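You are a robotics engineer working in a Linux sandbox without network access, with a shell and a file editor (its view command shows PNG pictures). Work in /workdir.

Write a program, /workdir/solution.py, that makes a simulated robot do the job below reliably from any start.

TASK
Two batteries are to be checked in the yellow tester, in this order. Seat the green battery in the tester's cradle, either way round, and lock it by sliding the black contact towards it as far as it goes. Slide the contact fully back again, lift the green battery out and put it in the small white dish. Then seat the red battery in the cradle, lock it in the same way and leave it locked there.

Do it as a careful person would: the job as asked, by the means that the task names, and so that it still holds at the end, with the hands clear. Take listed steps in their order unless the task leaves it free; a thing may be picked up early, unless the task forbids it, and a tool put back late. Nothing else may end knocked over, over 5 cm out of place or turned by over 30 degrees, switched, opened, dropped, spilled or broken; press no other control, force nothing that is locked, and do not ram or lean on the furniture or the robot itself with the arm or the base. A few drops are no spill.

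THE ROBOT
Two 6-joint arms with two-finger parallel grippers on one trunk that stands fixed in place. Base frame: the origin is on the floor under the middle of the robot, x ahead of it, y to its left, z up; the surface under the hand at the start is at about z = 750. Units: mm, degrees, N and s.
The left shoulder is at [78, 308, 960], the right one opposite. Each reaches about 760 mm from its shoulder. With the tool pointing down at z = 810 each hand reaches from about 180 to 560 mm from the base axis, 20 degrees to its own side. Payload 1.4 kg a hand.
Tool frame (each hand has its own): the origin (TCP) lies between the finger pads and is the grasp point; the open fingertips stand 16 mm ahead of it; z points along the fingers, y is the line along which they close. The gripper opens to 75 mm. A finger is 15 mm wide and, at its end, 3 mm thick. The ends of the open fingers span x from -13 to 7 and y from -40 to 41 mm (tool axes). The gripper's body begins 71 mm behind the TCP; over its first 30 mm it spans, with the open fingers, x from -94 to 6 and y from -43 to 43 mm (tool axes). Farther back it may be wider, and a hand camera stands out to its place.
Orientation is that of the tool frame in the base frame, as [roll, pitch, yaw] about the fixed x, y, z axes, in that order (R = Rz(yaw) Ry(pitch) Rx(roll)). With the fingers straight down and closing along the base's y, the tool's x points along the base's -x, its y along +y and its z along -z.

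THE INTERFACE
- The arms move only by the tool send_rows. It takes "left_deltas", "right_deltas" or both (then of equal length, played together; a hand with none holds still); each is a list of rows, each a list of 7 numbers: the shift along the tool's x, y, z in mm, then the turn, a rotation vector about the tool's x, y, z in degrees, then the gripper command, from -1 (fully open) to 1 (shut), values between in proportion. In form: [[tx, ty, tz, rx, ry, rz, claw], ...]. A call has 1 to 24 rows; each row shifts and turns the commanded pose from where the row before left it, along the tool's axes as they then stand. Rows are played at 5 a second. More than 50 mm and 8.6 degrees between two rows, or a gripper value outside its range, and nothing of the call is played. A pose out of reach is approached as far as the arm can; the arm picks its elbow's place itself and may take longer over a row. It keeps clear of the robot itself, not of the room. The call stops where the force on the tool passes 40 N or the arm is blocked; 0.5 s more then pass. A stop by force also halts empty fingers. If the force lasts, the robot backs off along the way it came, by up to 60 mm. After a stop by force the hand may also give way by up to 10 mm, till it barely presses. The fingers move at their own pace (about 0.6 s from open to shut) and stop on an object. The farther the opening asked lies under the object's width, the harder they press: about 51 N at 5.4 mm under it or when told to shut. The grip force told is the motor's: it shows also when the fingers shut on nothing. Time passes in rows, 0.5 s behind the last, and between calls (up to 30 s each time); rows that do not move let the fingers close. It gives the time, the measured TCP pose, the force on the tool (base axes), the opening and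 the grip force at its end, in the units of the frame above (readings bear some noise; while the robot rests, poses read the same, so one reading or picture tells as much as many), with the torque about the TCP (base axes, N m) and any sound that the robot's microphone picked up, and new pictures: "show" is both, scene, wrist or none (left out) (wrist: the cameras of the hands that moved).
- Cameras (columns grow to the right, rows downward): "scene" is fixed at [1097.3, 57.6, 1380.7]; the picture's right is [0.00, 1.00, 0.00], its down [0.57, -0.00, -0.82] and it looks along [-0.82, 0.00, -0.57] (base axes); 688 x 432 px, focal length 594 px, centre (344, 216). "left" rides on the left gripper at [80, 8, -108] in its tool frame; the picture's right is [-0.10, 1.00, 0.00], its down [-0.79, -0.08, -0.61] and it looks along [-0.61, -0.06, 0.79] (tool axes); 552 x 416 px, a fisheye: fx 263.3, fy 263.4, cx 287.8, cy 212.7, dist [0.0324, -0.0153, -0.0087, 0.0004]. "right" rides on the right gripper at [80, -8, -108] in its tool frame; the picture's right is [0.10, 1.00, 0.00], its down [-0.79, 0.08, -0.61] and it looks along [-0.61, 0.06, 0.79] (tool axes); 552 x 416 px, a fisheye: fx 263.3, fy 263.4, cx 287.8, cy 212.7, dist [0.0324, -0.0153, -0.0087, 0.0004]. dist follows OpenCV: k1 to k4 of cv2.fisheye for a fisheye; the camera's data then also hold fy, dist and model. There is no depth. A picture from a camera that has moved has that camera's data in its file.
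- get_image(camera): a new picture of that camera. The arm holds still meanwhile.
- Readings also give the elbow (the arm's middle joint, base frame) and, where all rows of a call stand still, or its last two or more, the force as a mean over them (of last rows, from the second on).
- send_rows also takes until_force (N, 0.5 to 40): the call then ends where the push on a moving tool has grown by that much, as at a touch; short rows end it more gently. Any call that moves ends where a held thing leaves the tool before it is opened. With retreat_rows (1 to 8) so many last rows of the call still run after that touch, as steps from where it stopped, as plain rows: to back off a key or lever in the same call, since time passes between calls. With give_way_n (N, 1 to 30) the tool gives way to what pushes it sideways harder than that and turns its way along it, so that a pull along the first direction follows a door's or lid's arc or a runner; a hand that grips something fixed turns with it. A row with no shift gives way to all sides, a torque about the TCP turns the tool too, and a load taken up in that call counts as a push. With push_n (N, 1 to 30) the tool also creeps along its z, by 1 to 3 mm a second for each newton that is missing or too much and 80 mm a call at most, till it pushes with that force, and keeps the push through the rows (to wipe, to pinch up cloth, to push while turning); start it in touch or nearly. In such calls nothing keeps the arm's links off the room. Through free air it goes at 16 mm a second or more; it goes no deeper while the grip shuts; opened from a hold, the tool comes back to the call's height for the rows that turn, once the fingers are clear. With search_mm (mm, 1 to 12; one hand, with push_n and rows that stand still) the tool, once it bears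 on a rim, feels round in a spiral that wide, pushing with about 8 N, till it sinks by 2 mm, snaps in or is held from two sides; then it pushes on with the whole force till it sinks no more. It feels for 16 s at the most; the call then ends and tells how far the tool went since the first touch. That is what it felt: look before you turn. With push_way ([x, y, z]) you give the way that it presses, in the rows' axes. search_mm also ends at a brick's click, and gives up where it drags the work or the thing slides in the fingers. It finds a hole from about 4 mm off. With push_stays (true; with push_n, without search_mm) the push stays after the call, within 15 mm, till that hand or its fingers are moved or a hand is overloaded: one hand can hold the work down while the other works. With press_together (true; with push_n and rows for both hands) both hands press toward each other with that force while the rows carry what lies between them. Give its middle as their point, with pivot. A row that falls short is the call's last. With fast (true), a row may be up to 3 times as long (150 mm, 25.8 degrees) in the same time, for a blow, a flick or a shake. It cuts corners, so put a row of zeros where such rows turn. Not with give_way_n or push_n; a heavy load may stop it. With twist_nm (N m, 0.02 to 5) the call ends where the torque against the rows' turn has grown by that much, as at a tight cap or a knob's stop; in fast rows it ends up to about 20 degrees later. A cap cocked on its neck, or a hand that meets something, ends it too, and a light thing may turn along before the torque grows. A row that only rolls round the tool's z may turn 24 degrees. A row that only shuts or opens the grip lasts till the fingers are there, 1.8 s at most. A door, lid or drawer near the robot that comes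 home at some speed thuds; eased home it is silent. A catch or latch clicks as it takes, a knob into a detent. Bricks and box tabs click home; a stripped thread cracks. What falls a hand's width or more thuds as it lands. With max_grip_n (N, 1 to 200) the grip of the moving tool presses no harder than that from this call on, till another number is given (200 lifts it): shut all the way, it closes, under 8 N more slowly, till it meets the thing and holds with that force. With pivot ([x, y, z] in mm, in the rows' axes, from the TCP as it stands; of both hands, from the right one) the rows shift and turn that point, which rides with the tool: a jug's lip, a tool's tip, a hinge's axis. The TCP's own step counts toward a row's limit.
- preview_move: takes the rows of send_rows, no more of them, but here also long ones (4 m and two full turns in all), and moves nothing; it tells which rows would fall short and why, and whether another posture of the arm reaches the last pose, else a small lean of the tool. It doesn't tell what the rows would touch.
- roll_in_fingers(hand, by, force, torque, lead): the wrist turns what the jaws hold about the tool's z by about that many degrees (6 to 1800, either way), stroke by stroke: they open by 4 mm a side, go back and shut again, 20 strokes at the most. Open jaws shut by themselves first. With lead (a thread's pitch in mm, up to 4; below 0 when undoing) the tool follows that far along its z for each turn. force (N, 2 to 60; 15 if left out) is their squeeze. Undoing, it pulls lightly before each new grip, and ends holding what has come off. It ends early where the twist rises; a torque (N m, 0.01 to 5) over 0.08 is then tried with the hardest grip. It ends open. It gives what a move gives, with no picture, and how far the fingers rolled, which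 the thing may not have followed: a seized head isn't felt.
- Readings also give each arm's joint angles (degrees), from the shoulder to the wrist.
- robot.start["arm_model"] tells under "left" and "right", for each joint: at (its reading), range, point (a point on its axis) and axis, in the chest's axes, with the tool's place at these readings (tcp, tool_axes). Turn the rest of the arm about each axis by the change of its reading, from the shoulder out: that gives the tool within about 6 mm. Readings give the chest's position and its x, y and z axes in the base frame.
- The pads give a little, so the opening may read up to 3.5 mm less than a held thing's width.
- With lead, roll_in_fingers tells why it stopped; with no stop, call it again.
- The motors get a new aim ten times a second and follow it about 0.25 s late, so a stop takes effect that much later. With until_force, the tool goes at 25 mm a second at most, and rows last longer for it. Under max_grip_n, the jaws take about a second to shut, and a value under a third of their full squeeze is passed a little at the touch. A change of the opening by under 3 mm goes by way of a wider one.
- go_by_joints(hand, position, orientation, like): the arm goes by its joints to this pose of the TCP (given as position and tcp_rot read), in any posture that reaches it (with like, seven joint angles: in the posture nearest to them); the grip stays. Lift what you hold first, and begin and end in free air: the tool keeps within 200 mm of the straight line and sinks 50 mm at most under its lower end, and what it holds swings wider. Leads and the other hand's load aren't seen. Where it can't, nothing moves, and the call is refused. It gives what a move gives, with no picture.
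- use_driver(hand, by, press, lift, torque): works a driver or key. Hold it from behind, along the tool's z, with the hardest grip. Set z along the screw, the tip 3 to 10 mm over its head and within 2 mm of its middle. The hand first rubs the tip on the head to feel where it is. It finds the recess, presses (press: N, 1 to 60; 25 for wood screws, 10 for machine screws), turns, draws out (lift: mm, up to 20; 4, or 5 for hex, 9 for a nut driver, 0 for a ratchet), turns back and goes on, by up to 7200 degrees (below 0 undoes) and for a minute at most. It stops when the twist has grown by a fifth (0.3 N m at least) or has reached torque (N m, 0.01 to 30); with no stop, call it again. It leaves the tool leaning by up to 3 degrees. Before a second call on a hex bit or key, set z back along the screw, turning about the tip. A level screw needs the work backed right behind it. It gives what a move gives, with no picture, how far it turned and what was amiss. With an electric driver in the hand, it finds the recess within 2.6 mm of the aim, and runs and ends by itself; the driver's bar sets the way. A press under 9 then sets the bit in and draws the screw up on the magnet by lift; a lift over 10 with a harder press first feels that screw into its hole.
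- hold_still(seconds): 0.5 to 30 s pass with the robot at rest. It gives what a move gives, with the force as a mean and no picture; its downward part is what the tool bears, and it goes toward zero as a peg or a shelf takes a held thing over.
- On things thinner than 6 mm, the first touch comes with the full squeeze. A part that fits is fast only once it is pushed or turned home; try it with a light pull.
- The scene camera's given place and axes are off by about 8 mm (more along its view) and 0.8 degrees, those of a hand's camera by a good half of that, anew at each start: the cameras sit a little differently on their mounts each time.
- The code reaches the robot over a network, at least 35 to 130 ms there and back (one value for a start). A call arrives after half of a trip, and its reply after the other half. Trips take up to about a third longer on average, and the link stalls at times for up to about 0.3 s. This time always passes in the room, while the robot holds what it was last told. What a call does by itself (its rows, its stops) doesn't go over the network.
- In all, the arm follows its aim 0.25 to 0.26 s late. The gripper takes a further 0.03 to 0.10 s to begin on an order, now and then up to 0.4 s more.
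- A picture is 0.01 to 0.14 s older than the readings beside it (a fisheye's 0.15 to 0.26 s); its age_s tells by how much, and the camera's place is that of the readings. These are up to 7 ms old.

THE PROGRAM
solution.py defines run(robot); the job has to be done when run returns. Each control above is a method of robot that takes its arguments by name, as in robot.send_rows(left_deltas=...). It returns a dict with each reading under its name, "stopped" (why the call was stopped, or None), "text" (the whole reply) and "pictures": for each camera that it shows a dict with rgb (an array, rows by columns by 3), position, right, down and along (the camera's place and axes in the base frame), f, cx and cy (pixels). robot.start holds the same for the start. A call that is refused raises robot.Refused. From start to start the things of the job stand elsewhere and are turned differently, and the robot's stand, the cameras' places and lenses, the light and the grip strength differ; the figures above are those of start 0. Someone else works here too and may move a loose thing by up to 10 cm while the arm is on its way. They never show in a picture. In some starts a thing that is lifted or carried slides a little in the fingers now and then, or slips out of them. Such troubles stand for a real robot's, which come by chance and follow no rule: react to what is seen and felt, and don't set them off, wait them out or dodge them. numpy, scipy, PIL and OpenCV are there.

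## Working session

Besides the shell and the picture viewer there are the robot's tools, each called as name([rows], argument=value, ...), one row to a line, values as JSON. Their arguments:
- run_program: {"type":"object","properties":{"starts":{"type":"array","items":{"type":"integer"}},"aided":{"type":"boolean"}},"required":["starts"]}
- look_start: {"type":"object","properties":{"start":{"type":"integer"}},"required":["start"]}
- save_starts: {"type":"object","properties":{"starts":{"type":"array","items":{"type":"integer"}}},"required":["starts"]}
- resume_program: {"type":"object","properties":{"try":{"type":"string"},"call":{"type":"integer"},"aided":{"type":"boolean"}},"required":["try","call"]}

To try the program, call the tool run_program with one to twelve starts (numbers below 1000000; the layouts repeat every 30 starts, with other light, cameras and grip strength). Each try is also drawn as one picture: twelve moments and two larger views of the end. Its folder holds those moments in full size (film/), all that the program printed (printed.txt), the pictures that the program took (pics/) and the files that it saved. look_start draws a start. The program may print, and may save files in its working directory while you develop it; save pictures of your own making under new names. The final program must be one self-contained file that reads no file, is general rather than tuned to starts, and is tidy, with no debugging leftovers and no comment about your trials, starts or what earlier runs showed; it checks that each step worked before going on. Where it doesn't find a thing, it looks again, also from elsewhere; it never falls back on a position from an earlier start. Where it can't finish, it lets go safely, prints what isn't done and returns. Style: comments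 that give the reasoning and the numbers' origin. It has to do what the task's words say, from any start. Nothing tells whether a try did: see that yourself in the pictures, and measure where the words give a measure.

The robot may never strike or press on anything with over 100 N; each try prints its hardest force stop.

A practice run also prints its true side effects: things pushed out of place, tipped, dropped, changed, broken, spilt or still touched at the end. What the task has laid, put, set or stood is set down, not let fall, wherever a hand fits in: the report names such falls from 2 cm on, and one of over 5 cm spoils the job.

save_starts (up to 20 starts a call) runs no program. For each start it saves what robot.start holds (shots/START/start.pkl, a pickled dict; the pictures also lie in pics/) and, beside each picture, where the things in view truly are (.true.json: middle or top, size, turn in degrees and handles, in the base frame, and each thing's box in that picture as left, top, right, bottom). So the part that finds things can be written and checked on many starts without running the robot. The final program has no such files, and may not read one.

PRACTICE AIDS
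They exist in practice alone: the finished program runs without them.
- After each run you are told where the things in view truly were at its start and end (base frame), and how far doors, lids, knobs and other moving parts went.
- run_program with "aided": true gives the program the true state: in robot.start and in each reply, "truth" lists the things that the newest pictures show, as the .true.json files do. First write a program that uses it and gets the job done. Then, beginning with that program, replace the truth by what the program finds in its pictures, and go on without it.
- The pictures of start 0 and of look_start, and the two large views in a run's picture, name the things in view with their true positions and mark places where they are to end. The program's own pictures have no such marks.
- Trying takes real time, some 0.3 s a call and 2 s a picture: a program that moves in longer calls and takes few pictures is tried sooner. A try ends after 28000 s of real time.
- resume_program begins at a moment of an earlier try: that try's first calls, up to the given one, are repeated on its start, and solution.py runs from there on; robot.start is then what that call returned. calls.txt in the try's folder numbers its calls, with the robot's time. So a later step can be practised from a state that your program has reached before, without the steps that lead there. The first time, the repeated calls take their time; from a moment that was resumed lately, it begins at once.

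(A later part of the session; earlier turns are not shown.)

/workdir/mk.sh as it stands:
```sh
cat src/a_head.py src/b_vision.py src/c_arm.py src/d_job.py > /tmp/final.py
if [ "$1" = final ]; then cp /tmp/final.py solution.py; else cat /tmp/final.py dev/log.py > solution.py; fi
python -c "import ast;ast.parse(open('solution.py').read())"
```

```bash
cd /workdir; cat src/d_job.py
```

```text
# ---------------------------------------------------------------- the job

def posture(arm, point, yaws, pitch=10.0, penalty=lambda rot: 0):
    """The best orientation for working at a point, with its cost (infinite if out of reach).

    The hand should lean by about pitch, which lifts the gripper's body clear of what stands at
    the back of the bench. The camera should be on the robot's side, the wrist should turn
    little, and the elbow should be well bent. Costs count like degrees of unwanted lean.
    """
    present = heading(arm.rot[:, 0])
    options = []
    for yaw, lean, roll in product(yaws, range(-10, 41, 5), range(-20, 21, 5)):
        cost = (abs(lean - pitch) + 2 * max(-lean, 0) + 1.5 * abs(roll)
                + 30 * max(np.cos(np.radians(yaw)), 0) + abs(wrap(yaw - present)) / 30)
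        if cost < 70:
            rot = tool_rotation(yaw, lean, roll)
            options.append((cost + penalty(rot), rot))
    best = np.inf, None
    for cost, rot in sorted(options, key=cost_of):
        if cost >= best[0]:
            break
        low = arm.solve(point, rot, margin=5)
        high = None if low is None else arm.solve(point + 50 * Z, rot, margin=3)
        if high is not None:
            best = min(best, (cost + max(0, 45 - min(low[2], high[2])), rot), key=cost_of)
    return best


def cost_of(option):
    return option[0]


def reaching(arm, option):
    """The orientation of a posture that has to exist."""
    if option[1] is None:
        raise Trouble(f"the {arm.side} hand cannot reach the place")
    return option[1]


def along(axis):
    """Both yaws that put the fingers on either side of this axis."""
    return heading(axis), heading(-axis)


def pitch_of(rot):
    return -np.degrees(np.arcsin(rot[2, 0]))


class Job:
    """The steps of the job. Each raises Trouble if it fails, and can then be begun again."""

    # What is carried clears the contact, the highest thing in the work area, by 12 mm.
    CLEAR_Z = DECK_Z + SLIDER[1, 2] + 12
    LOOK_Z = BENCH_Z + 120

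    def __init__(self, robot):
        self.robot = robot
        self.arms = Arm(robot, "right"), Arm(robot, "left")
        self.arm = None       # the one at work
        self.parked = set()
        self.colour = None    # of the battery in hand
        self.held = None      # that battery's pose in the hand
        self.seated = None    # the colour of the battery in the cradle
        self.contact = 0.0    # how far the contact stood from its back stop when last seen
        self.snags = []       # where the fingertips were held up on their way to a battery
        self.known = {}       # each thing's pose when last seen, None if it is lost
        self.note_things(View(robot.start["pictures"]["scene"]), ("tester", "dish", "green", "red"))

    # ------------------------------------------------------------ looking

    def look(self):
        return self.arm.view(self.arm.picture())

    def note_things(self, view, names):
        """Look for things anywhere in a view; those that do not show count as lost."""
        for name in names:
            if name == "tester":
                pose = find_tester(view)
                if pose:
                    # The distance is the least sure measure, and the deck's height is known.
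                    pose = view.slid_to(pose.position, DECK_Z), upright(heading(pose.rot[:, 0]))
            elif name == "dish":
                pose = find_dish(view)
            else:
                pose = next(iter(battery_patches(view, name, BENCH_Z + CELL_RADIUS)), None)
            self.known[name] = pose

    def where(self, name):
        """A thing's last seen pose; if it is lost, it is searched for from several places."""
        if self.known[name] is None and self.arm:
            self.rise(self.LOOK_Z)
            self.note_things(self.look(), [name])
        if self.known[name] is None:
            if self.arm and not self.held:
                self.park(self.arm)
            self.note_things(View(self.robot.get_image(camera="scene")["pictures"]["scene"]), [name])
        for y, x in product((-100, 100, -300, 300), (380, 480)):
            if self.known[name] is None:
                arm = self.arm if self.held else self.arms[y > 0]
                point = np.array([x, y, self.LOOK_Z])
                rot = posture(arm, point, (150, 180, 210))[1]
                if rot is not None:
                    self.travel(arm, point, rot)
                    self.note_things(self.look(), [name])
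        if self.known[name] is None:
            raise self.lost(name)
        return self.known[name]

    def lost(self, name):
        self.known[name] = None
        return Trouble(f"cannot see the {name}" + " battery" * (name in ("green", "red")))

    def see_tester(self):
        """Measure the tester with the hand's camera; gives the view."""
        picture = self.arm.picture()
        view = self.arm.view(picture)
        fit = self.arm.levelled and fit_tester(view, self.known["tester"]) or find_tester(view)
        if not fit:
            raise self.lost("tester")
        self.known["tester"] = self.arm.level(fit)
        return self.arm.view(picture)

    def see_contact(self, view):
        travel = slider_travel(view, self.known["tester"])
        if travel is None:
            raise Trouble("cannot make out the contact")
        self.contact = travel
        return travel

    def see_dish(self):
        """Measure the dish with the hand's camera; gives the view."""
        view = self.look()
        fit = fit_dish(view, self.known["dish"])
        if not fit or fit.support < 0.75:
            rough = find_dish(view)
            fit = rough and fit_dish(view, rough) or fit
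        if not fit:
            raise self.lost("dish")
        self.known["dish"] = fit.position, upright(heading(fit.rot[:, 0]))
        return view

    def ground(self, point):
        """The height of what a battery at this point lies on."""
        for name, box, height in (("tester", SLAB, DECK_Z), ("dish", DISH, BENCH_Z + DISH_FLOOR)):
            if self.known[name]:
                spot = local(self.known[name], point)[:2]
                if np.all(spot > box[0, :2]) and np.all(spot < box[1, :2]):
                    return height
        return BENCH_Z

    def look_at(self, point):
        """A view of a point; on the tester, heights are taken from the deck in that same view."""
        return self.see_tester() if self.ground(point) == DECK_Z else self.look()

    def fit_lying(self, colour, view, guess, sigma):
        """On the deck a battery mirrors the yellow and looks thinner, so it seems sunk into it."""
        fit = fit_battery(view, colour, guess, sigma)
        if fit and self.ground(fit.position) == DECK_Z and fit.position[2] < DECK_Z + CELL_RADIUS:
            return fit._replace(position=view.slid_to(fit.position, DECK_Z + CELL_RADIUS))
        return fit

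    def see_battery(self, colour, view):
        """Find a lying battery afresh in a hand's view, nearest to where it was last seen."""
        last = self.known[colour][0]
        if self.ground(last) == DECK_Z:
            view.hide(place(self.known["tester"], corners(SLIDER + self.contact * Y)))
        patches = battery_patches(view, colour, DECK_Z + CELL_RADIUS)
        for middle, rot in sorted(patches, key=lambda pose: np.linalg.norm(pose[0] - last)):
            middle = view.slid_to(middle, self.ground(middle) + CELL_RADIUS)
            fit = self.fit_lying(colour, view, (middle - SLEEVE.mean() * rot[:, 0], rot), [6, 4, 3, 1, 10])
            if fit:
                self.known[colour] = cap_first(view, fit)
                return self.known[colour]
        raise self.lost(colour)

    def see_held(self, view):
        """Measure how the battery sits in the fingers, where it may slide or slip out."""
        self.check_grip()
        arm = self.arm
        fit = fit_battery(view, self.colour, self.held_pose(), [5, 0.7, 1.5, 3, 1.5])
        if fit:
            self.held = local(arm.pose, fit.position), arm.rot.T @ fit.rot

    def held_pose(self):
        return place(self.arm.pose, self.held[0]), self.arm.rot @ self.held[1]

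    def level_pitch(self):
        """The hand's pitch at which the battery in it lies level."""
        axis = self.held[1][:, 0]
        return np.degrees(np.arctan(-axis[2] / axis[0]))

    def overhang(self):
        """How far the battery in hand reaches below the fingertips."""
        if not self.held:
            return 0.0
        return max(0.0, self.arm.tip[2] + CELL_RADIUS - place(self.held_pose(), CELL_ENDS)[:, 2].min())

    # ------------------------------------------------------------ moving

    def above(self, point):
        return at_height(point, self.CLEAR_Z + self.overhang())

    def rise(self, height=0.0):
        """Straight up out of the work, and on to a height if the arm can."""
        arm = self.arm
        if arm.tip[2] < self.above(arm.tip)[2] - 4:
            arm.move(self.above(arm.tip), pace=10)
        if arm.tip[2] < height - 10:
            point = arm.tip + (height - arm.tip[2]) * Z
            rot = posture(arm, point, [heading(arm.rot[:, 0])], pitch_of(arm.rot))[1]
            if rot is not None:
                arm.move(point, rot)

    def park(self, arm):
        """Beside the work area, out of the other arm's way and of the scene camera's sight."""
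        if arm is self.arm:
            self.rise(self.LOOK_Z - 30)
        arm.move(np.array([300, 420 if arm.side == "left" else -420, BENCH_Z + 150]), tool_rotation(180))
        self.parked.add(arm)
        if arm is self.arm:
            self.arm = None

    def travel(self, arm, point, rot, opening=None):
        """Bring a hand to a point above the work, with the other one parked."""
        for other in self.arms:
            if other is not arm and other not in self.parked:
                self.park(other)
        self.arm = arm
        self.parked.discard(arm)
        self.rise()
        arm.move(point, rot, opening)

    def cradle_posture(self, arm, pitch=10.0):
        position, axes = self.where("tester")
        return posture(arm, position, along(axes[:, 1]), pitch)

    def dish_posture(self, arm, pitch=10.0):
        """With the battery along a side or a diagonal of the dish."""
        position, axes = self.where("dish")
        return posture(arm, position, heading(axes[:, 0]) + np.arange(0, 360, 45), pitch)

    def orient(self, arm):
        """A hand's first look at the tester, from high enough for any error of the readings."""
        if not arm.levelled:
            rot = reaching(arm, self.cradle_posture(arm))
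            point = self.known["tester"][0] - 100 * rot[:, 2] / -rot[2, 2]
            rot = reaching(arm, posture(arm, point, [heading(rot[:, 0])], pitch_of(rot)))
            self.travel(arm, point, rot, FULL_OPENING)
            arm.calibrate(arm.picture())
            self.see_tester()

    def hover_at_tester(self, arm, y, opening=None, pitch=10.0):
        """Go above a point of the cradle's axis, following the tester if it has been moved.

        Gives the view from there and the orientation for working there.
        """
        self.orient(arm)
        for _ in range(3):
            rot = reaching(arm, self.cradle_posture(arm, pitch))
            before = self.known["tester"]
            self.travel(arm, self.above(place(before, y * Y)), rot, opening)
            view = self.see_tester()
            twist = heading(before[1].T @ self.known["tester"][1][:, 0])
            if np.linalg.norm(self.known["tester"][0] - before[0]) < 12 and abs(twist) < 8:
                return view, upright(twist) @ rot
        raise Trouble("the tester does not keep still")

    # ------------------------------------------------------------ picking and placing

    def holding(self):
        """The fingers read 13 mm on a battery, 14 on the contact, and more with a rail between."""
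        return 10.5 < self.arm.opening < 14.7

    def check_grip(self):
        if not self.holding():
            raise Trouble("nothing is in the fingers")

    def choose_hand(self, colour, destination):
        """The hand that best reaches both a battery and its destination, and how it grips.

        It picks at the pitch at which it will set down, so that the battery arrives level.
        """
        middle, axes = self.where(colour)
        best = np.inf, None, None
        for arm in sorted(self.arms, key=lambda arm: arm is not self.arm):
            cost = 0 if self.arm in (arm, None) else 15
            if cost < best[0]:
                there, rot = destination(arm)
                if cost + there < best[0]:
                    here, rot = posture(arm, middle, along(axes[:, 0]), pitch_of(rot))
                    if cost + there + here < best[0]:
                        best = cost + there + here, arm, rot
        if best[1] is None:
            raise Trouble(f"no hand reaches the {colour} battery and its place")
        return best[1:]

    def pick_up(self, colour, destination):
        """Pick a battery up from wherever it lies, following it if it has been moved."""
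        for _ in range(6):
            arm, rot = self.choose_hand(colour, destination)
            self.orient(arm)
            before = self.known[colour][0]
            self.travel(arm, self.above(before) + 8 * Z, rot, 30)
            view = self.look_at(before)
            battery = middle, axes = self.see_battery(colour, view)
            twist = wrap(heading(axes[:, 0]) - heading(rot[:, 0]), 180)
            if np.linalg.norm((middle - before)[:2]) > 20 or abs(twist) > 12:
                continue
            rot, floor = upright(twist) @ rot, self.ground(middle)
            if self.in_cradle(battery):
                # Opened by 21 mm, the fingertips come down on the rails and not outside them.
                return self.grip_battery(colour, rot, 21, DECK_Z + RAIL_HEIGHT)
            around = Surroundings(view, battery, floor, self.known["dish"], self.snags)
            if around.room(place((at_height(middle, floor), rot), hand_points(30))) > 2:
                return self.grip_battery(colour, rot, 30, floor)
            self.pull_clear(colour, around)
        raise Trouble(f"cannot get the hand over the {colour} battery")

    def pull_clear(self, colour, around):
        """Move a battery out from beside something, by its sides or its ends, whichever fits."""
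        arm, (middle, axes) = self.arm, self.known[colour]
        grips = [(axes[:, 0], 22, shift) for shift in (0, -8, 8, -16, 16)]
        grips += [(axes[:, 1], 60, shift) for shift in (0, -2, 2)]
        options = []
        for way, opening, shift in grips:
            spot, hand = at_height(middle + shift * way, around.floor + 3), hand_points(opening)
            # The hand lands within some 2 mm of its aim, so 5 mm of room are enough.
            cost, rot = posture(arm, spot, along(way), 10,
                                lambda rot: 20 * max(0, 5 - around.room(place((spot, rot), hand))))
            options.append((cost + abs(shift) / 2 + opening / 3, rot, opening, shift * way))
        best = min(options, key=cost_of)
        rot, (opening, shift) = reaching(arm, best), best[2:]
        self.travel(arm, self.above(middle + shift) + 8 * Z, rot)
        self.see_battery(colour, self.look_at(middle))
        self.shut_on(colour, rot, opening, around.floor, shift)
        if not opening - 12 < arm.opening < opening - 5:
            raise Trouble("nothing is in the fingers")
        # Lifted just over the dish's rim and the tester's edge.
        carry = around.open_place(middle) - at_height(middle, BENCH_Z)
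        start, height = arm.tip, arm.tip[2] - around.floor
        arm.move(start + 17 * Z, pace=8)
        arm.move(start + 17 * Z + carry, pace=10)
        arm.touch(at_height(arm.tip, BENCH_Z + height), rot)
        self.known[colour] = at_height(arm.tip - shift, BENCH_Z + CELL_RADIUS), axes
        arm.set_opening(opening)
        self.rise()

    def shut_on(self, colour, rot, opening, floor, shift=0.0):
        """Set the fingertips on the floor on either side of a battery and shut them.

        shift leads from the battery's middle to the grip. Gives the battery's pose before.
        """
        arm = self.arm

        def see():
            last = self.known[colour]
            fit = self.fit_lying(colour, self.look_at(last[0]), last, [5, 4, 3, 1, 5])
            if fit:
                ahead, aside, _ = local((arm.tip, upright(heading(arm.rot[:, 0]))), fit.position + shift)
                if abs(ahead) < 9 and abs(aside) < min(opening / 2 - 5, 10):
                    self.known[colour] = fit[:2]
                    return fit
            raise Trouble(f"the {colour} battery is not between the fingers")

        try:
            arm.settle(at_height(self.known[colour][0] + shift, floor + 22), rot, opening)
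            arm.touch(at_height(see().position + shift, floor), rot)
            battery = see()
            if arm.sole > battery.position[2] + 1:
                raise HeldUp("the fingers are held up above the battery's middle")
        except HeldUp:
            self.snags += [place(arm.pose, side * opening / 2 * Y) for side in (-1, 1)]
            raise
        arm.set_opening(0)
        self.snags = []
        return battery

    def grip_battery(self, colour, rot, opening, floor):
        """Grip a battery by its sides and lift it."""
        arm = self.arm
        fit = self.shut_on(colour, rot, opening, floor)
        self.check_grip()
        # Shutting centres the battery and turns it parallel to the pads.
        axis = unit(arm.rot.T @ fit.rot[:, 0] * [1, 0, 1])
        across = Y * np.sign(np.cross(axis, Y) @ arm.rot[2])
        self.held = local(arm.pose, fit.position) * [1, 0, 1], np.column_stack([axis, across, np.cross(axis, across)])
        self.colour, self.seated = colour, None
        self.rise()
        self.see_held(self.look())

    def lower(self, name, see, view, rot, floor, steps):
        """Set the battery in hand down on the middle of a thing, centring it at each step.

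        floor and steps are heights of the battery's underside over the thing's origin. Gives
        where the battery's middle has come to rest, in the thing's frame.
        """
        def spot(height):
            self.see_held(view)
            return self.known[name][0] + (height + CELL_RADIUS) * Z - rot @ self.held[0]

        for height in steps:
            self.arm.settle(spot(height), rot)
            view = see()
        end = spot(floor)
        if np.linalg.norm((end - self.arm.tip)[:2]) > 7:
            raise Trouble(f"the battery is not over its place in the {name}")
        self.arm.touch(end, rot)
        self.see_held(see())
        return local(self.known[name], self.held_pose()[0])

    def release(self, opening):
        self.known[self.colour], self.held = self.held_pose(), None
        self.arm.set_opening(opening)
        self.rise()

    def in_cradle(self, battery):
        tester = self.known["tester"]
        across, lengthwise, height = local(tester, battery[0])
        return (abs(across) < 3.5 and abs(lengthwise) < 11 and abs(height - CELL_RADIUS) < 4
                and abs(battery[1][:, 0] @ tester[1][:, 1]) > np.cos(np.radians(8)))

    def lying(self, colour, view):
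        """A battery's pose with its height and dip left free, to tell if it is propped up."""
        battery = self.see_battery(colour, view)
        return self.fit_lying(colour, view, battery, [3, 2, 3, 8, 3]) or battery

    def check_in_dish(self, colour):
        """In the white dish the cap hardly shows, so the sleeve is what is checked."""
        battery = self.lying(colour, self.see_dish())
        ends = local(self.known["dish"], place(battery, np.outer(SLEEVE, X)))
        if np.abs(ends[:, :2]).max() > DISH[1, 0] or ends[:, 2].max() > DISH[1, 2] + 4:
            raise Trouble(f"the {colour} battery does not lie in the dish")

    # ------------------------------------------------------------ the steps

    def seat(self, colour):
        if not self.held:
            if self.contact > 2:
                self.slide(0)
            self.pick_up(colour, self.cradle_posture)
        view, rot = self.hover_at_tester(self.arm, 0, pitch=self.level_pitch())
        # Centred above the contact's top, and again between the contacts.
        across, lengthwise, height = self.lower("tester", self.see_tester, view, rot, 2, (26, 12))
        # The cradle leaves 7 mm at either end, and a battery rolls in from the rails' edges.
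        # The fingertips stop on the rails, which keeps it some 6 mm up.
        if abs(across) > 4.5 or abs(lengthwise) > 7 or height > CELL_RADIUS + 10:
            raise Trouble("the battery did not go down into the cradle")
        # Opened while they bear on the rails, the fingertips could slip down outside them.
        self.arm.push(2 * Z)
        self.release(20)
        if not self.in_cradle(self.lying(colour, self.see_tester())):
            raise Trouble(f"the {colour} battery does not lie in the cradle")
        self.seated = colour

    def slide(self, goal):
        """Slide the contact to one of its stops and see that it stays there."""
        def effort(arm):
            # The contact shows best to a camera on its own side.
            cost, rot = self.cradle_posture(arm)
            return cost + 40 * (rot is not None and rot[:, 0] @ self.known["tester"][1][:, 1] > 0)

        arm = min(self.arms, key=effort)
        view, rot = self.hover_at_tester(arm, -25, opening=30)
        # The contact's upper half is gripped, a little to its back, clear of the battery.
        grip = np.array([0, SLIDER[:, 1].mean() + self.see_contact(view) - 1, 14])
        for lift in (18, 0):
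            arm.settle(place(self.known["tester"], grip + lift * Z), rot)
            self.see_tester()
        if np.abs(local(self.known["tester"], arm.tip) - grip).max() > 5:
            raise Trouble("the fingers are not at the contact")
        arm.set_opening(0)
        self.check_grip()
        # The tester is light and loose: pressed down with some 3 N, it keeps its place.
        arm.ease()
        arm.push(-8 * Z)
        way = 1 if goal else -1
        for _ in range(6):
            before = self.contact
            arm.push((goal - before + 3 * way) * self.known["tester"][1][:, 1])
            # The picture reads the travel to 1 mm; at the stop a further push gains nothing.
            if way * (self.see_contact(self.see_tester()) - before) < 0.5 and way * (goal - self.contact) < 1.5:
                break
        arm.ease()
        arm.set_opening(30)
        self.rise()
        if way * (goal - self.see_contact(self.see_tester())) > 1.5:
            raise Trouble("the contact is not at its stop")

    def seat_and_lock(self, colour):
        if self.seated != colour:
            self.seat(colour)
        self.slide(SLIDER_TRAVEL)
        # From above the cradle's middle the fingers hide nothing of the display.
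        view, _ = self.hover_at_tester(self.arm, 5)
        if not shows_reading(view, self.known["tester"]):
            self.seated = None
            raise Trouble("the display shows no reading")

    def put_in_dish(self, colour):
        if not self.held:
            self.pick_up(colour, self.dish_posture)
        for _ in range(3):
            rot = reaching(self.arm, self.dish_posture(self.arm, self.level_pitch()))
            before = self.known["dish"][0]
            self.travel(self.arm, self.above(before), rot)
            view = self.see_dish()
            if np.linalg.norm((self.known["dish"][0] - before)[:2]) < 25:
                break
        middle = self.lower("dish", self.see_dish, view, rot, DISH_FLOOR, [22])
        if np.abs(middle[:2]).max() > 12 or middle[2] > DISH_FLOOR + CELL_RADIUS + 8:
            raise Trouble("the battery did not go down into the dish")
        self.release(24)
        self.check_in_dish(colour)

    # ------------------------------------------------------------ when a step fails

    def recover(self):
        """Get the hand free, keeping a battery only if it is still in the fingers."""
        arm = self.arm
        if arm:
            arm.ease()
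            if self.held and not self.holding():
                self.known[self.colour] = self.held = None
            elif not self.held and arm.opening_asked == 0:
                arm.set_opening(min(arm.opening + 9, FULL_OPENING))
            self.rise()

    def finish(self):
        """Set down what is still held, and take the hand away."""
        self.recover()
        if self.held:
            arm = self.arm
            arm.touch(at_height(arm.tip, self.ground(arm.tip) + self.overhang()), arm.rot)
            self.release(24)
        if self.arm:
            self.park(self.arm)


def run(robot):
    job = Job(robot)
    steps = [("seat and lock the green battery", job.seat_and_lock, "green"),
             ("slide the contact back", job.slide, 0),
             ("put the green battery in the dish", job.put_in_dish, "green"),
             ("seat and lock the red battery", job.seat_and_lock, "red")]
    failures = 0
    while steps and failures < 8:
        name, step, argument = steps[0]
        try:
            if failures:
                job.recover()
            step(argument)
            steps, failures = steps[1:], 0
        except (Trouble, robot.Refused) as trouble:
            print(f"{name}: {trouble}")
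            failures += 1
    try:
        job.finish()
    except (Trouble, robot.Refused) as trouble:
        print(f"take the hands away: {trouble}")
    print("Not done: " + "; ".join(step[0] for step in steps) if steps else "Done.")
```

```bash
cd /workdir; sh mk.sh; ls runs
```

```text
003_start0
004_start0
005_start0
006_start0
007_start1
007_start12
007_start17
007_start22
007_start25
007_start4
008_start12
008_start2
008_start3
008_start5
008_start6
008_start7
009_start10
009_start11
009_start13
009_start14
009_start3
009_start7
009_start8
009_start9
010_start15
010_start16
010_start18
010_start19
010_start20
010_start21
010_start23
010_start24
010_start26
010_start27
010_start28
010_start29
011_start15
011_start20
011_start24
```

run_program(starts=[41,65,50,78,92,107])

```text
start 41: the program ran to its end; ended at 186 s after 145 calls; force stops 0; side effects: none; picture: runs/012_start41/film.png
truly, at the start (base frame, mm): aa battery middle [463.0, 121.0, 757.0], turned 113.0 degrees; tester cradle top [471.0, -47.0, 764.0], turned -90.0 degrees; contact slider middle [471.0, -86.0, 775.0], slid to 0.0 (shut 0.0, open 16.0); white weighing dish middle [531.0, -268.0, 757.0], turned -128.0 degrees; aa battery middle [430.0, -263.0, 757.0], turned -34.0 degrees; cell tester middle [485.0, -50.0, 765.0], turned -90.0 degrees; green-spot cap middle [661.0, -89.0, 821.0], turned -40.0 degrees; front belt selector middle [646.0, 278.0, 802.0], turned to 0.0 degrees (shut -45.0, open 45.0); speed table note middle [669.0, 379.0, 751.0], its own corners [[617.0, 429.0, 750.0], [617.0, 329.0, 750.0], [722.0, 329.0, 750.0], [722.0, 429.0, 750.0]], 100% lying open; green-topped cylinder middle [661.0, -89.0, 789.0], turned -40.0 degrees;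 blue-spot cap middle [661.0, -17.0, 821.0], turned -90.0 degrees; pass bin middle [695.0, -205.0, 775.0], turned -90.0 degrees; blue-topped cylinder middle [661.0, -17.0, 789.0], turned -90.0 degrees; rear belt selector middle [646.0, 212.0, 802.0], turned to 0.0 degrees (shut -45.0, open 45.0); front drive wheel middle [741.0, 484.0, 801.0], turned to 0.0 degrees (shut 0.0, open 360.0); power switch middle [709.0, 290.0, 796.0], turned to 11.0 degrees (shut -11.0, open 11.0)
truly, at the end (base frame, mm): aa battery middle [532.0, -269.0, 761.0], turned 53.0 degrees; tester cradle top [472.0, -47.0, 764.0], turned -90.0 degrees; contact slider middle [472.0, -70.0, 775.0], slid to 16.0 (shut 0.0, open 16.0); white weighing dish middle [531.0, -268.0, 757.0], turned -128.0 degrees; aa battery middle [473.0, -39.0, 771.0], turned 90.0 degrees; front belt selector middle [646.0, 278.0, 802.0], turned to 0.0 degrees (shut -45.0, open 45.0); speed table note middle [669.0, 379.0, 751.0], its own corners [[617.0, 429.0, 750.0], [617.0, 329.0, 750.0], [722.0, 329.0, 750.0], [722.0, 429.0, 750.0]], 100% lying open; rear belt selector middle [646.0, 212.0, 802.0], turned to 0.0 degrees (shut -45.0, open 45.0); reject bin middle [695.0, -335.0, 775.0], turned -90.0 degrees; cell tester middle [486.0, -50.0, 765.0], turned -90.0 degrees; power switch middle [709.0, 290.0, 796.0], turned to 11.0 degrees (shut -11.0, open 11.0)
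truly, parts that move: contact slider slides from 0 (shut) to 16 (open) mm: 0 at the start, 0 to 16 on the way, 16 at the end; front belt selector turns from -45 (shut) to 45 (open) degrees: 0 at the start, 0 to 0 on the way, 0 at the end; rear belt selector turns from -45 (shut) to 45 (open) degrees: 0 at the start, 0 to 0 on the way, 0 at the end; front drive wheel turns from 0 (shut) to 360 (open) degrees: 0 at the start, 0 to 0 on the way, 0 at the end; power switch turns from -11 (shut) to 11 (open) degrees: 11 at the start, 11 to 11 on the way, 11 at the end; speed dial turns from 0 (shut) to 180 (open) degrees: 90 at the start, 90 to 90 on the way, 90 at the end; mode dial turns from 0 (shut) to 60 (open) degrees: 0 at the start, 0 to 0 on the way, 0 at the end; emergency stop button slides from 0 (shut) to 6 (open) mm: 0 at the start, 0 to 0 on the way, 0 at the end
[145] Done.

start 65: the program ran to its end; ended at 188 s after 81 calls; force stops 0; side effects: none; picture: runs/012_start65/film.png
truly, at the start (base frame, mm): aa battery middle [480.0, 168.0, 757.0], turned 109.0 degrees; tester cradle top [421.0, 3.0, 764.0], turned -90.0 degrees; contact slider middle [421.0, -36.0, 775.0], slid to 0.0 (shut 0.0, open 16.0); white weighing dish middle [445.0, -260.0, 757.0], turned 81.0 degrees; aa battery middle [359.0, -123.0, 757.0], turned 148.0 degrees; cell tester middle [435.0, 0.0, 765.0], turned -90.0 degrees; green-spot cap middle [611.0, -39.0, 821.0], turned -40.0 degrees; green-topped cylinder middle [611.0, -39.0, 789.0], turned -40.0 degrees; pass bin middle [645.0, -155.0, 775.0], turned -90.0 degrees; blue-spot cap middle [611.0, 33.0, 821.0], turned -90.0 degrees; front belt selector middle [596.0, 328.0, 802.0], turned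 to 0.0 degrees (shut -45.0, open 45.0); reject bin middle [645.0, -285.0, 775.0], turned -90.0 degrees; blue-topped cylinder middle [611.0, 33.0, 789.0], turned -90.0 degrees; orange-spot cap middle [679.0, -39.0, 821.0], turned 60.0 degrees; rear belt selector middle [596.0, 262.0, 802.0], turned to 0.0 degrees (shut -45.0, open 45.0); orange-topped cylinder middle [679.0, -39.0, 789.0], turned 60.0 degrees
truly, at the end (base frame, mm): aa battery middle [424.0, 11.0, 771.0], turned 90.0 degrees; tester cradle top [422.0, 3.0, 764.0], turned -90.0 degrees; contact slider middle [422.0, -36.0, 775.0], slid to 0.0 (shut 0.0, open 16.0); white weighing dish middle [445.0, -260.0, 757.0], turned 81.0 degrees; aa battery middle [359.0, -123.0, 757.0], turned 148.0 degrees; front belt selector middle [596.0, 328.0, 802.0], turned to 0.0 degrees (shut -45.0, open 45.0); rear belt selector middle [596.0, 262.0, 802.0], turned to 0.0 degrees (shut -45.0, open 45.0); speed table note middle [619.0, 429.0, 751.0], its own corners [[567.0, 479.0, 750.0], [567.0, 379.0, 750.0], [672.0, 379.0, 750.0], [672.0, 479.0, 750.0]], 100% lying open; speed dial middle [596.0, 196.0, 802.0], turned to 90.0 degrees (shut 0.0, open 180.0); power switch middle [659.0, 340.0, 796.0], turned to 11.0 degrees (shut -11.0, open 11.0); reject bin middle [645.0, -285.0, 775.0], turned -90.0 degrees; front drive wheel middle [691.0, 534.0, 801.0], turned to 0.0 degrees (shut 0.0, open 360.0); mode dial middle [596.0, 131.0, 802.0], turned to 0.0 degrees (shut 0.0, open 60.0); jog button middle [659.0, 215.0, 794.0], slid to -0.0 (shut 0.0, open 3.0); reset button middle [659.0, 180.0, 794.0], slid to -0.0 (shut 0.0, open 3.0)
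truly, parts that move: contact slider slides from 0 (shut) to 16 (open) mm: 0 at the start, 0 to 16.1 on the way, 0 at the end; front belt selector turns from -45 (shut) to 45 (open) degrees: 0 at the start, 0 to 0 on the way, 0 at the end; rear belt selector turns from -45 (shut) to 45 (open) degrees: 0 at the start, 0 to 0 on the way, 0 at the end; power switch turns from -11 (shut) to 11 (open) degrees: 11 at the start, 11 to 11 on the way, 11 at the end; speed dial turns from 0 (shut) to 180 (open) degrees: 90 at the start, 90 to 90 on the way, 90 at the end; mode dial turns from 0 (shut) to 60 (open) degrees: 0 at the start, 0 to 0 on the way, 0 at the end; emergency stop button slides from 0 (shut) to 6 (open) mm: 0 at the start, 0 to 0 on the way, 0 at the end; reset button slides from 0 (shut) to 3 (open) mm: -0 at the start, -0 to -0 on the way, -0 at the end
[71] put the green battery in the dish: no hand reaches the green battery and its place
[72] put the green battery in the dish: no hand reaches the green battery and its place
[73] put the green battery in the dish: no hand reaches the green battery and its place
[74] put the green battery in the dish: no hand reaches the green battery and its place
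[75] put the green battery in the dish: no hand reaches the green battery and its place
[76] put the green battery in the dish: no hand reaches the green battery and its place
[77] put the green battery in the dish: no hand reaches the green battery and its place
[78] put the green battery in the dish: no hand reaches the green battery and its place
[81] Not done: put the green battery in the dish; seat and lock the red battery

start 50: the program ran to its end; ended at 177 s after 138 calls; force stops 0; side effects: none; picture: runs/012_start50/film.png
truly, at the start (base frame, mm): aa battery middle [499.0, 208.0, 757.0], turned -168.0 degrees; tester cradle top [421.0, 53.0, 764.0], turned -90.0 degrees; contact slider middle [421.0, 14.0, 775.0], slid to 0.0 (shut 0.0, open 16.0); white weighing dish middle [492.0, -225.0, 757.0], turned 164.0 degrees; aa battery middle [415.0, -81.0, 757.0], turned 1.0 degrees; cell tester middle [435.0, 50.0, 765.0], turned -90.0 degrees; green-spot cap middle [611.0, 11.0, 821.0], turned -40.0 degrees; green-topped cylinder middle [611.0, 11.0, 789.0], turned -40.0 degrees; front belt selector middle [596.0, 378.0, 802.0], turned to 0.0 degrees (shut -45.0, open 45.0); pass bin middle [645.0, -105.0, 775.0], turned -90.0 degrees; reject bin middle [645.0, -235.0, 775.0], turned -90.0 degrees; blue-spot cap middle [611.0, 83.0, 821.0], turned -90.0 degrees; rear belt selector middle [596.0, 312.0, 802.0], turned to 0.0 degrees (shut -45.0, open 45.0); blue-topped cylinder middle [611.0, 83.0, 789.0], turned -90.0 degrees; orange-spot cap middle [679.0, 11.0, 821.0], turned 60.0 degrees; speed table note middle [619.0, 479.0, 751.0], its own corners [[567.0, 529.0, 750.0], [567.0, 429.0, 750.0], [672.0, 429.0, 750.0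], [672.0, 529.0, 750.0]], 100% lying open
truly, at the end (base frame, mm): aa battery middle [493.0, -223.0, 761.0], turned 75.0 degrees; tester cradle top [421.0, 53.0, 764.0], turned -91.0 degrees; contact slider middle [421.0, 30.0, 775.0], slid to 16.0 (shut 0.0, open 16.0); white weighing dish middle [492.0, -225.0, 757.0], turned 164.0 degrees; aa battery middle [421.0, 61.0, 771.0], turned 89.0 degrees; front belt selector middle [596.0, 378.0, 802.0], turned to 0.0 degrees (shut -45.0, open 45.0); rear belt selector middle [596.0, 312.0, 802.0], turned to 0.0 degrees (shut -45.0, open 45.0); speed dial middle [596.0, 246.0, 802.0], turned to 90.0 degrees (shut 0.0, open 180.0); speed table note middle [619.0, 479.0, 751.0], its own corners [[567.0, 529.0, 750.0], [567.0, 429.0, 750.0], [672.0, 429.0, 750.0], [672.0, 529.0, 750.0]], 100% lying open; power switch middle [659.0, 390.0, 796.0], turned to 11.0 degrees (shut -11.0, open 11.0); mode dial middle [596.0, 181.0, 802.0], turned to 0.0 degrees (shut 0.0, open 60.0); jog button middle [659.0, 265.0, 794.0], slid to -0.0 (shut 0.0, open 3.0); reject bin middle [645.0, -235.0, 775.0], turned -90.0 degrees; cell tester middle [435.0, 50.0, 765.0], turned -91.0 degrees; reset button middle [659.0, 230.0, 794.0], slid to -0.0 (shut 0.0, open 3.0); emergency stop button middle [658.0, 179.0, 819.0], slid to 0.0 (shut 0.0, open 6.0)
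truly, parts that move: contact slider slides from 0 (shut) to 16 (open) mm: 0 at the start, 0 to 16 on the way, 16 at the end; front belt selector turns from -45 (shut) to 45 (open) degrees: 0 at the start, 0 to 0 on the way, 0 at the end; rear belt selector turns from -45 (shut) to 45 (open) degrees: 0 at the start, 0 to 0 on the way, 0 at the end; speed dial turns from 0 (shut) to 180 (open) degrees: 90 at the start, 90 to 90 on the way, 90 at the end; mode dial turns from 0 (shut) to 60 (open) degrees: 0 at the start, 0 to 0 on the way, 0 at the end; emergency stop button slides from 0 (shut) to 6 (open) mm: 0 at the start, 0 to 0 on the way, 0 at the end; reset button slides from 0 (shut) to 3 (open) mm: -0 at the start, -0 to -0 on the way, -0 at the end; jog button slides from 0 (shut) to 3 (open) mm: -0 at the start, -0 to -0 on the way, -0 at the end
[138] Done.

start 78: the program ran to its end; ended at 170 s after 138 calls; force stops 0; side effects: none; picture: runs/012_start78/film.png
truly, at the start (base frame, mm): aa battery middle [431.0, 167.0, 757.0], turned 153.0 degrees; tester cradle top [371.0, 53.0, 764.0], turned -90.0 degrees; contact slider middle [371.0, 14.0, 775.0], slid to 0.0 (shut 0.0, open 16.0); white weighing dish middle [442.0, -193.0, 757.0], turned -74.0 degrees; aa battery middle [281.0, -61.0, 757.0], turned -88.0 degrees; cell tester middle [385.0, 50.0, 765.0], turned -90.0 degrees; mode dial middle [546.0, 181.0, 802.0], turned to 0.0 degrees (shut 0.0, open 60.0); speed dial middle [546.0, 246.0, 802.0], turned to 90.0 degrees (shut 0.0, open 180.0); blue-spot cap middle [561.0, 83.0, 821.0], turned -90.0 degrees; rear belt selector middle [546.0, 312.0, 802.0], turned to 0.0 degrees (shut -45.0, open 45.0); blue-topped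 cylinder middle [561.0, 83.0, 789.0], turned -90.0 degrees; emergency stop button middle [608.0, 179.0, 819.0], slid to 0.0 (shut 0.0, open 6.0); green-spot cap middle [561.0, 11.0, 821.0], turned -40.0 degrees; reset button middle [609.0, 230.0, 794.0], slid to -0.0 (shut 0.0, open 3.0); front belt selector middle [546.0, 378.0, 802.0], turned to 0.0 degrees (shut -45.0, open 45.0); jog button middle [609.0, 265.0, 794.0], slid to -0.0 (shut 0.0, open 3.0)
truly, at the end (base frame, mm): aa battery middle [443.0, -191.0, 761.0], turned 60.0 degrees; tester cradle top [370.0, 52.0, 764.0], turned -90.0 degrees; contact slider middle [370.0, 29.0, 775.0], slid to 16.0 (shut 0.0, open 16.0); white weighing dish middle [442.0, -193.0, 757.0], turned -74.0 degrees; aa battery middle [370.0, 60.0, 771.0], turned -90.0 degrees; front belt selector middle [546.0, 378.0, 802.0], turned to 0.0 degrees (shut -45.0, open 45.0); rear belt selector middle [546.0, 312.0, 802.0], turned to 0.0 degrees (shut -45.0, open 45.0); speed table note middle [569.0, 479.0, 751.0], its own corners [[517.0, 529.0, 750.0], [517.0, 429.0, 750.0], [622.0, 429.0, 750.0], [622.0, 529.0, 750.0]], 100% lying open; speed dial middle [546.0, 246.0, 802.0], turned to 90.0 degrees (shut 0.0, open 180.0); power switch middle [609.0, 390.0, 796.0], turned to 11.0 degrees (shut -11.0, open 11.0); mode dial middle [546.0, 181.0, 802.0], turned to 0.0 degrees (shut 0.0, open 60.0); jog button middle [609.0, 265.0, 794.0], slid to -0.0 (shut 0.0, open 3.0); reject bin middle [595.0, -235.0, 775.0], turned -90.0 degrees; reset button middle [609.0, 230.0, 794.0], slid to -0.0 (shut 0.0, open 3.0); front drive wheel middle [641.0, 584.0, 801.0], turned to 0.0 degrees (shut 0.0, open 360.0); sensor lead middle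 [634.0, 572.0, 759.0]
truly, parts that move: contact slider slides from 0 (shut) to 16 (open) mm: 0 at the start, 0 to 16.1 on the way, 16 at the end; mode dial turns from 0 (shut) to 60 (open) degrees: 0 at the start, 0 to 0 on the way, 0 at the end; speed dial turns from 0 (shut) to 180 (open) degrees: 90 at the start, 90 to 90 on the way, 90 at the end; rear belt selector turns from -45 (shut) to 45 (open) degrees: 0 at the start, 0 to 0 on the way, 0 at the end; emergency stop button slides from 0 (shut) to 6 (open) mm: 0 at the start, 0 to 0 on the way, 0 at the end; reset button slides from 0 (shut) to 3 (open) mm: -0 at the start, -0 to -0 on the way, -0 at the end; front belt selector turns from -45 (shut) to 45 (open) degrees: 0 at the start, 0 to 0 on the way, 0 at the end; jog button slides from 0 (shut) to 3 (open) mm: -0 at the start, -0 to -0 on the way, -0 at the end
[138] Done.

start 92: the program ran to its end; ended at 177 s after 139 calls; force stops 0; side effects: none; picture: runs/012_start92/film.png
truly, at the start (base frame, mm): aa battery middle [370.0, 178.0, 757.0], turned -170.0 degrees; tester cradle top [371.0, 3.0, 764.0], turned -90.0 degrees; contact slider middle [371.0, -36.0, 775.0], slid to 0.0 (shut 0.0, open 16.0); white weighing dish middle [468.0, -212.0, 757.0], turned 87.0 degrees; aa battery middle [352.0, -188.0, 757.0], turned 82.0 degrees; cell tester middle [385.0, 0.0, 765.0], turned -90.0 degrees; front belt selector middle [546.0, 328.0, 802.0], turned to 0.0 degrees (shut -45.0, open 45.0); green-spot cap middle [561.0, -39.0, 821.0], turned -40.0 degrees; reject bin middle [595.0, -285.0, 775.0], turned -90.0 degrees; pass bin middle [595.0, -155.0, 775.0], turned -90.0 degrees; green-topped cylinder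 middle [561.0, -39.0, 789.0], turned -40.0 degrees; speed table note middle [569.0, 429.0, 751.0], its own corners [[517.0, 479.0, 750.0], [517.0, 379.0, 750.0], [622.0, 379.0, 750.0], [622.0, 479.0, 750.0]], 100% lying open; rear belt selector middle [546.0, 262.0, 802.0], turned to 0.0 degrees (shut -45.0, open 45.0); blue-spot cap middle [561.0, 33.0, 821.0], turned -90.0 degrees; power switch middle [609.0, 340.0, 796.0], turned to 11.0 degrees (shut -11.0, open 11.0); orange-spot cap middle [629.0, -39.0, 821.0], turned 60.0 degrees
truly, at the end (base frame, mm): aa battery middle [465.0, -212.0, 761.0], turned 79.0 degrees; tester cradle top [369.0, 3.0, 764.0], turned -90.0 degrees; contact slider middle [369.0, -20.0, 775.0], slid to 16.0 (shut 0.0, open 16.0); white weighing dish middle [468.0, -212.0, 757.0], turned 87.0 degrees; aa battery middle [368.0, 11.0, 771.0], turned 90.0 degrees; front belt selector middle [546.0, 328.0, 802.0], turned to 0.0 degrees (shut -45.0, open 45.0); rear belt selector middle [546.0, 262.0, 802.0], turned to 0.0 degrees (shut -45.0, open 45.0); speed table note middle [569.0, 429.0, 751.0], its own corners [[517.0, 479.0, 750.0], [517.0, 379.0, 750.0], [622.0, 379.0, 750.0], [622.0, 479.0, 750.0]], 100% lying open; power switch middle [609.0, 340.0, 796.0], turned to 11.0 degrees (shut -11.0, open 11.0); speed dial middle [546.0, 196.0, 802.0], turned to 90.0 degrees (shut 0.0, open 180.0); reject bin middle [595.0, -285.0, 775.0], turned -90.0 degrees; front drive wheel middle [641.0, 534.0, 801.0], turned to 0.0 degrees (shut 0.0, open 360.0); jog button middle [609.0, 215.0, 794.0], slid to -0.0 (shut 0.0, open 3.0); mode dial middle [546.0, 131.0, 802.0], turned to 0.0 degrees (shut 0.0, open 60.0); reset button middle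 [609.0, 180.0, 794.0], slid to -0.0 (shut 0.0, open 3.0); pass bin middle [595.0, -155.0, 775.0], turned -90.0 degrees
truly, parts that move: contact slider slides from 0 (shut) to 16 (open) mm: 0 at the start, 0 to 16.1 on the way, 16 at the end; front belt selector turns from -45 (shut) to 45 (open) degrees: 0 at the start, 0 to 0 on the way, 0 at the end; rear belt selector turns from -45 (shut) to 45 (open) degrees: 0 at the start, 0 to 0 on the way, 0 at the end; power switch turns from -11 (shut) to 11 (open) degrees: 11 at the start, 11 to 11 on the way, 11 at the end; speed dial turns from 0 (shut) to 180 (open) degrees: 90 at the start, 90 to 90 on the way, 90 at the end; front drive wheel turns from 0 (shut) to 360 (open) degrees: 0 at the start, 0 to 0 on the way, 0 at the end; jog button slides from 0 (shut) to 3 (open) mm: -0 at the start, -0 to -0 on the way, -0 at the end; mode dial turns from 0 (shut) to 60 (open) degrees: 0 at the start, 0 to 0 on the way, 0 at the end
[139] Done.

start 107: the program ran to its end; ended at 167 s after 140 calls; force stops 0; side effects: none; picture: runs/012_start107/film.png
truly, at the start (base frame, mm): aa battery middle [520.0, 4.0, 757.0], turned -41.0 degrees; tester cradle top [421.0, -47.0, 764.0], turned -90.0 degrees; contact slider middle [421.0, -86.0, 775.0], slid to 0.0 (shut 0.0, open 16.0); white weighing dish middle [511.0, -339.0, 757.0], turned 1.0 degrees; aa battery middle [353.0, -134.0, 757.0], turned 50.0 degrees; cell tester middle [435.0, -50.0, 765.0], turned -90.0 degrees; green-spot cap middle [611.0, -89.0, 821.0], turned -40.0 degrees; front belt selector middle [596.0, 278.0, 802.0], turned to 0.0 degrees (shut -45.0, open 45.0); green-topped cylinder middle [611.0, -89.0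, 789.0], turned -40.0 degrees; pass bin middle [645.0, -205.0, 775.0], turned -90.0 degrees; reject bin middle [645.0, -335.0, 775.0], turned -90.0 degrees; speed table note middle [619.0, 379.0, 751.0], its own corners [[567.0, 429.0, 750.0], [567.0, 329.0, 750.0], [672.0, 329.0, 750.0], [672.0, 429.0, 750.0]], 100% lying open; rear belt selector middle [596.0, 212.0, 802.0], turned to 0.0 degrees (shut -45.0, open 45.0); blue-spot cap middle [611.0, -17.0, 821.0], turned -90.0 degrees; blue-topped cylinder middle [611.0, -17.0, 789.0], turned -90.0 degrees; power switch middle [659.0, 290.0, 796.0], turned to 11.0 degrees (shut -11.0, open 11.0)
truly, at the end (base frame, mm): aa battery middle [509.0, -340.0, 761.0], turned -93.0 degrees; tester cradle top [422.0, -47.0, 764.0], turned -90.0 degrees; contact slider middle [422.0, -70.0, 775.0], slid to 16.0 (shut 0.0, open 16.0); white weighing dish middle [511.0, -339.0, 757.0], turned 1.0 degrees; aa battery middle [423.0, -39.0, 771.0], turned 90.0 degrees; front belt selector middle [596.0, 278.0, 802.0], turned to 0.0 degrees (shut -45.0, open 45.0); speed table note middle [619.0, 379.0, 751.0], its own corners [[567.0, 429.0, 750.0], [567.0, 329.0, 750.0], [672.0, 329.0, 750.0], [672.0, 429.0, 750.0]], 100% lying open; rear belt selector middle [596.0, 212.0, 802.0], turned to 0.0 degrees (shut -45.0, open 45.0); reject bin middle [645.0, -335.0, 775.0], turned -90.0 degrees; power switch middle [659.0, 290.0, 796.0], turned to 11.0 degrees (shut -11.0, open 11.0); front drive wheel middle [691.0, 484.0, 801.0], turned to 0.0 degrees (shut 0.0, open 360.0); speed dial middle [596.0, 146.0, 802.0], turned to 90.0 degrees (shut 0.0, open 180.0); cell tester middle [436.0, -50.0, 765.0], turned -90.0 degrees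; pass bin middle [645.0, -205.0, 775.0], turned -90.0 degrees
truly, parts that move: contact slider slides from 0 (shut) to 16 (open) mm: 0 at the start, 0 to 16.1 on the way, 16 at the end; front belt selector turns from -45 (shut) to 45 (open) degrees: 0 at the start, 0 to 0 on the way, 0 at the end; rear belt selector turns from -45 (shut) to 45 (open) degrees: 0 at the start, 0 to 0 on the way, 0 at the end; power switch turns from -11 (shut) to 11 (open) degrees: 11 at the start, 11 to 11 on the way, 11 at the end; speed dial turns from 0 (shut) to 180 (open) degrees: 90 at the start, 90 to 90 on the way, 90 at the end; front drive wheel turns from 0 (shut) to 360 (open) degrees: 0 at the start, 0 to 0 on the way, 0 at the end; mode dial turns from 0 (shut) to 60 (open) degrees: 0 at the start, 0 to 0 on the way, 0 at the end; emergency stop button slides from 0 (shut) to 6 (open) mm: 0 at the start, 0 to 0 on the way, 0 at the end
[140] Done.
```

```bash
cd /workdir; grep -n "find_dish\|battery_patches\|>>>>\|== " runs/012_start65/trace.txt | head -50; ls runs/012_start65 runs/012_start65/pics | head -40; cat dev/t_scene.py
```

```text
3:  0 find_dish (array([728.,  54., 750.]), 45)
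4:  0 battery_patches [array([482. , 181. , 757.2])]
5:  0 battery_patches [array([ 366. , -105.1,  757.2])]
6:  0 == seat ['green']
7:  0 == pick_up ['green']
16:  6 battery_patches [array([479.2, 176.6, 771.2])]
19:  6 == grip_battery ['green', 30, 750.0]
20:  6 == shut_on ['green', 30, 750.0]
52: 26 == release [20]
56: 29 battery_patches [array([417.5, -11.2, 771.2])]
60: 29 == slide [16.0]
97: 54 == slide [0]
122: 71 == put_in_dish ['green']
123: 71 == pick_up ['green']
124: 71 >>>> put the green battery in the dish: no hand reaches the green battery and its place
125: 71 == recover []
126: 72 == put_in_dish ['green']
127: 72 == pick_up ['green']
128: 72 >>>> put the green battery in the dish: no hand reaches the green battery and its place
129: 72 == recover []
130: 73 == put_in_dish ['green']
131: 73 == pick_up ['green']
132: 73 >>>> put the green battery in the dish: no hand reaches the green battery and its place
133: 73 == recover []
134: 74 == put_in_dish ['green']
135: 74 == pick_up ['green']
136: 74 >>>> put the green battery in the dish: no hand reaches the green battery and its place
137: 74 == recover []
138: 75 == put_in_dish ['green']
139: 75 == pick_up ['green']
140: 75 >>>> put the green battery in the dish: no hand reaches the green battery and its place
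141: 75 == recover []
142: 76 == put_in_dish ['green']
143: 76 == pick_up ['green']
144: 76 >>>> put the green battery in the dish: no hand reaches the green battery and its place
145: 76 == recover []
146: 77 == put_in_dish ['green']
147: 77 == pick_up ['green']
148: 77 >>>> put the green battery in the dish: no hand reaches the green battery and its place
149: 77 == recover []
150: 78 == put_in_dish ['green']
151: 78 == pick_up ['green']
152: 78 >>>> put the green battery in the dish: no hand reaches the green battery and its place
153: 78 == recover []
156: 81 >>>> Not done: put the green battery in the dish; seat and lock the red battery
runs/012_start65:
calls.txt
film
film.png
log.pkl
pics
printed.txt
solution.py
state.pkl
trace.txt

runs/012_start65/pics:
000_left.json
000_left.png
000_right.json
000_right.png
000_scene.json
000_scene.png
005_left.json
005_left.png
006_left.json
006_left.png
008_left.json
008_left.png
013_left.json
013_left.png
017_left.json
017_left.png
021_left.json
021_left.png
023_left.json
023_left.png
025_left.json
025_left.png
028_left.json
028_left.png
031_left.json
031_left.png
036_left.json
036_left.png
exec(open('dev/off.py').read())
import json,glob
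bad=0;es=[]
for n in range(40):
    st=pickle.load(open(f'shots/{n}/start.pkl','rb'));v=View(st['pictures']['scene'])
    T=json.load(open(glob.glob(f'shots/{n}/pics/*scene*.true.json')[0]));T=T if isinstance(T,list) else T.get('things',T)
    bs=[np.array(t['centre']) for t in T if t['name']=='aa battery' and t['centre'][0]<640]
    for c in('green','red'):
        P=battery_patches(v,c,BENCH_Z+CELL_RADIUS)
        e=min(np.linalg.norm(P[0][0]-b) for b in bs) if P and bs else None
        es.append(e or 0)
        if e is None or e>35 or len(P)>1: print(n,c,e,[p[0] for p in P],bs)
print(max(es))
```

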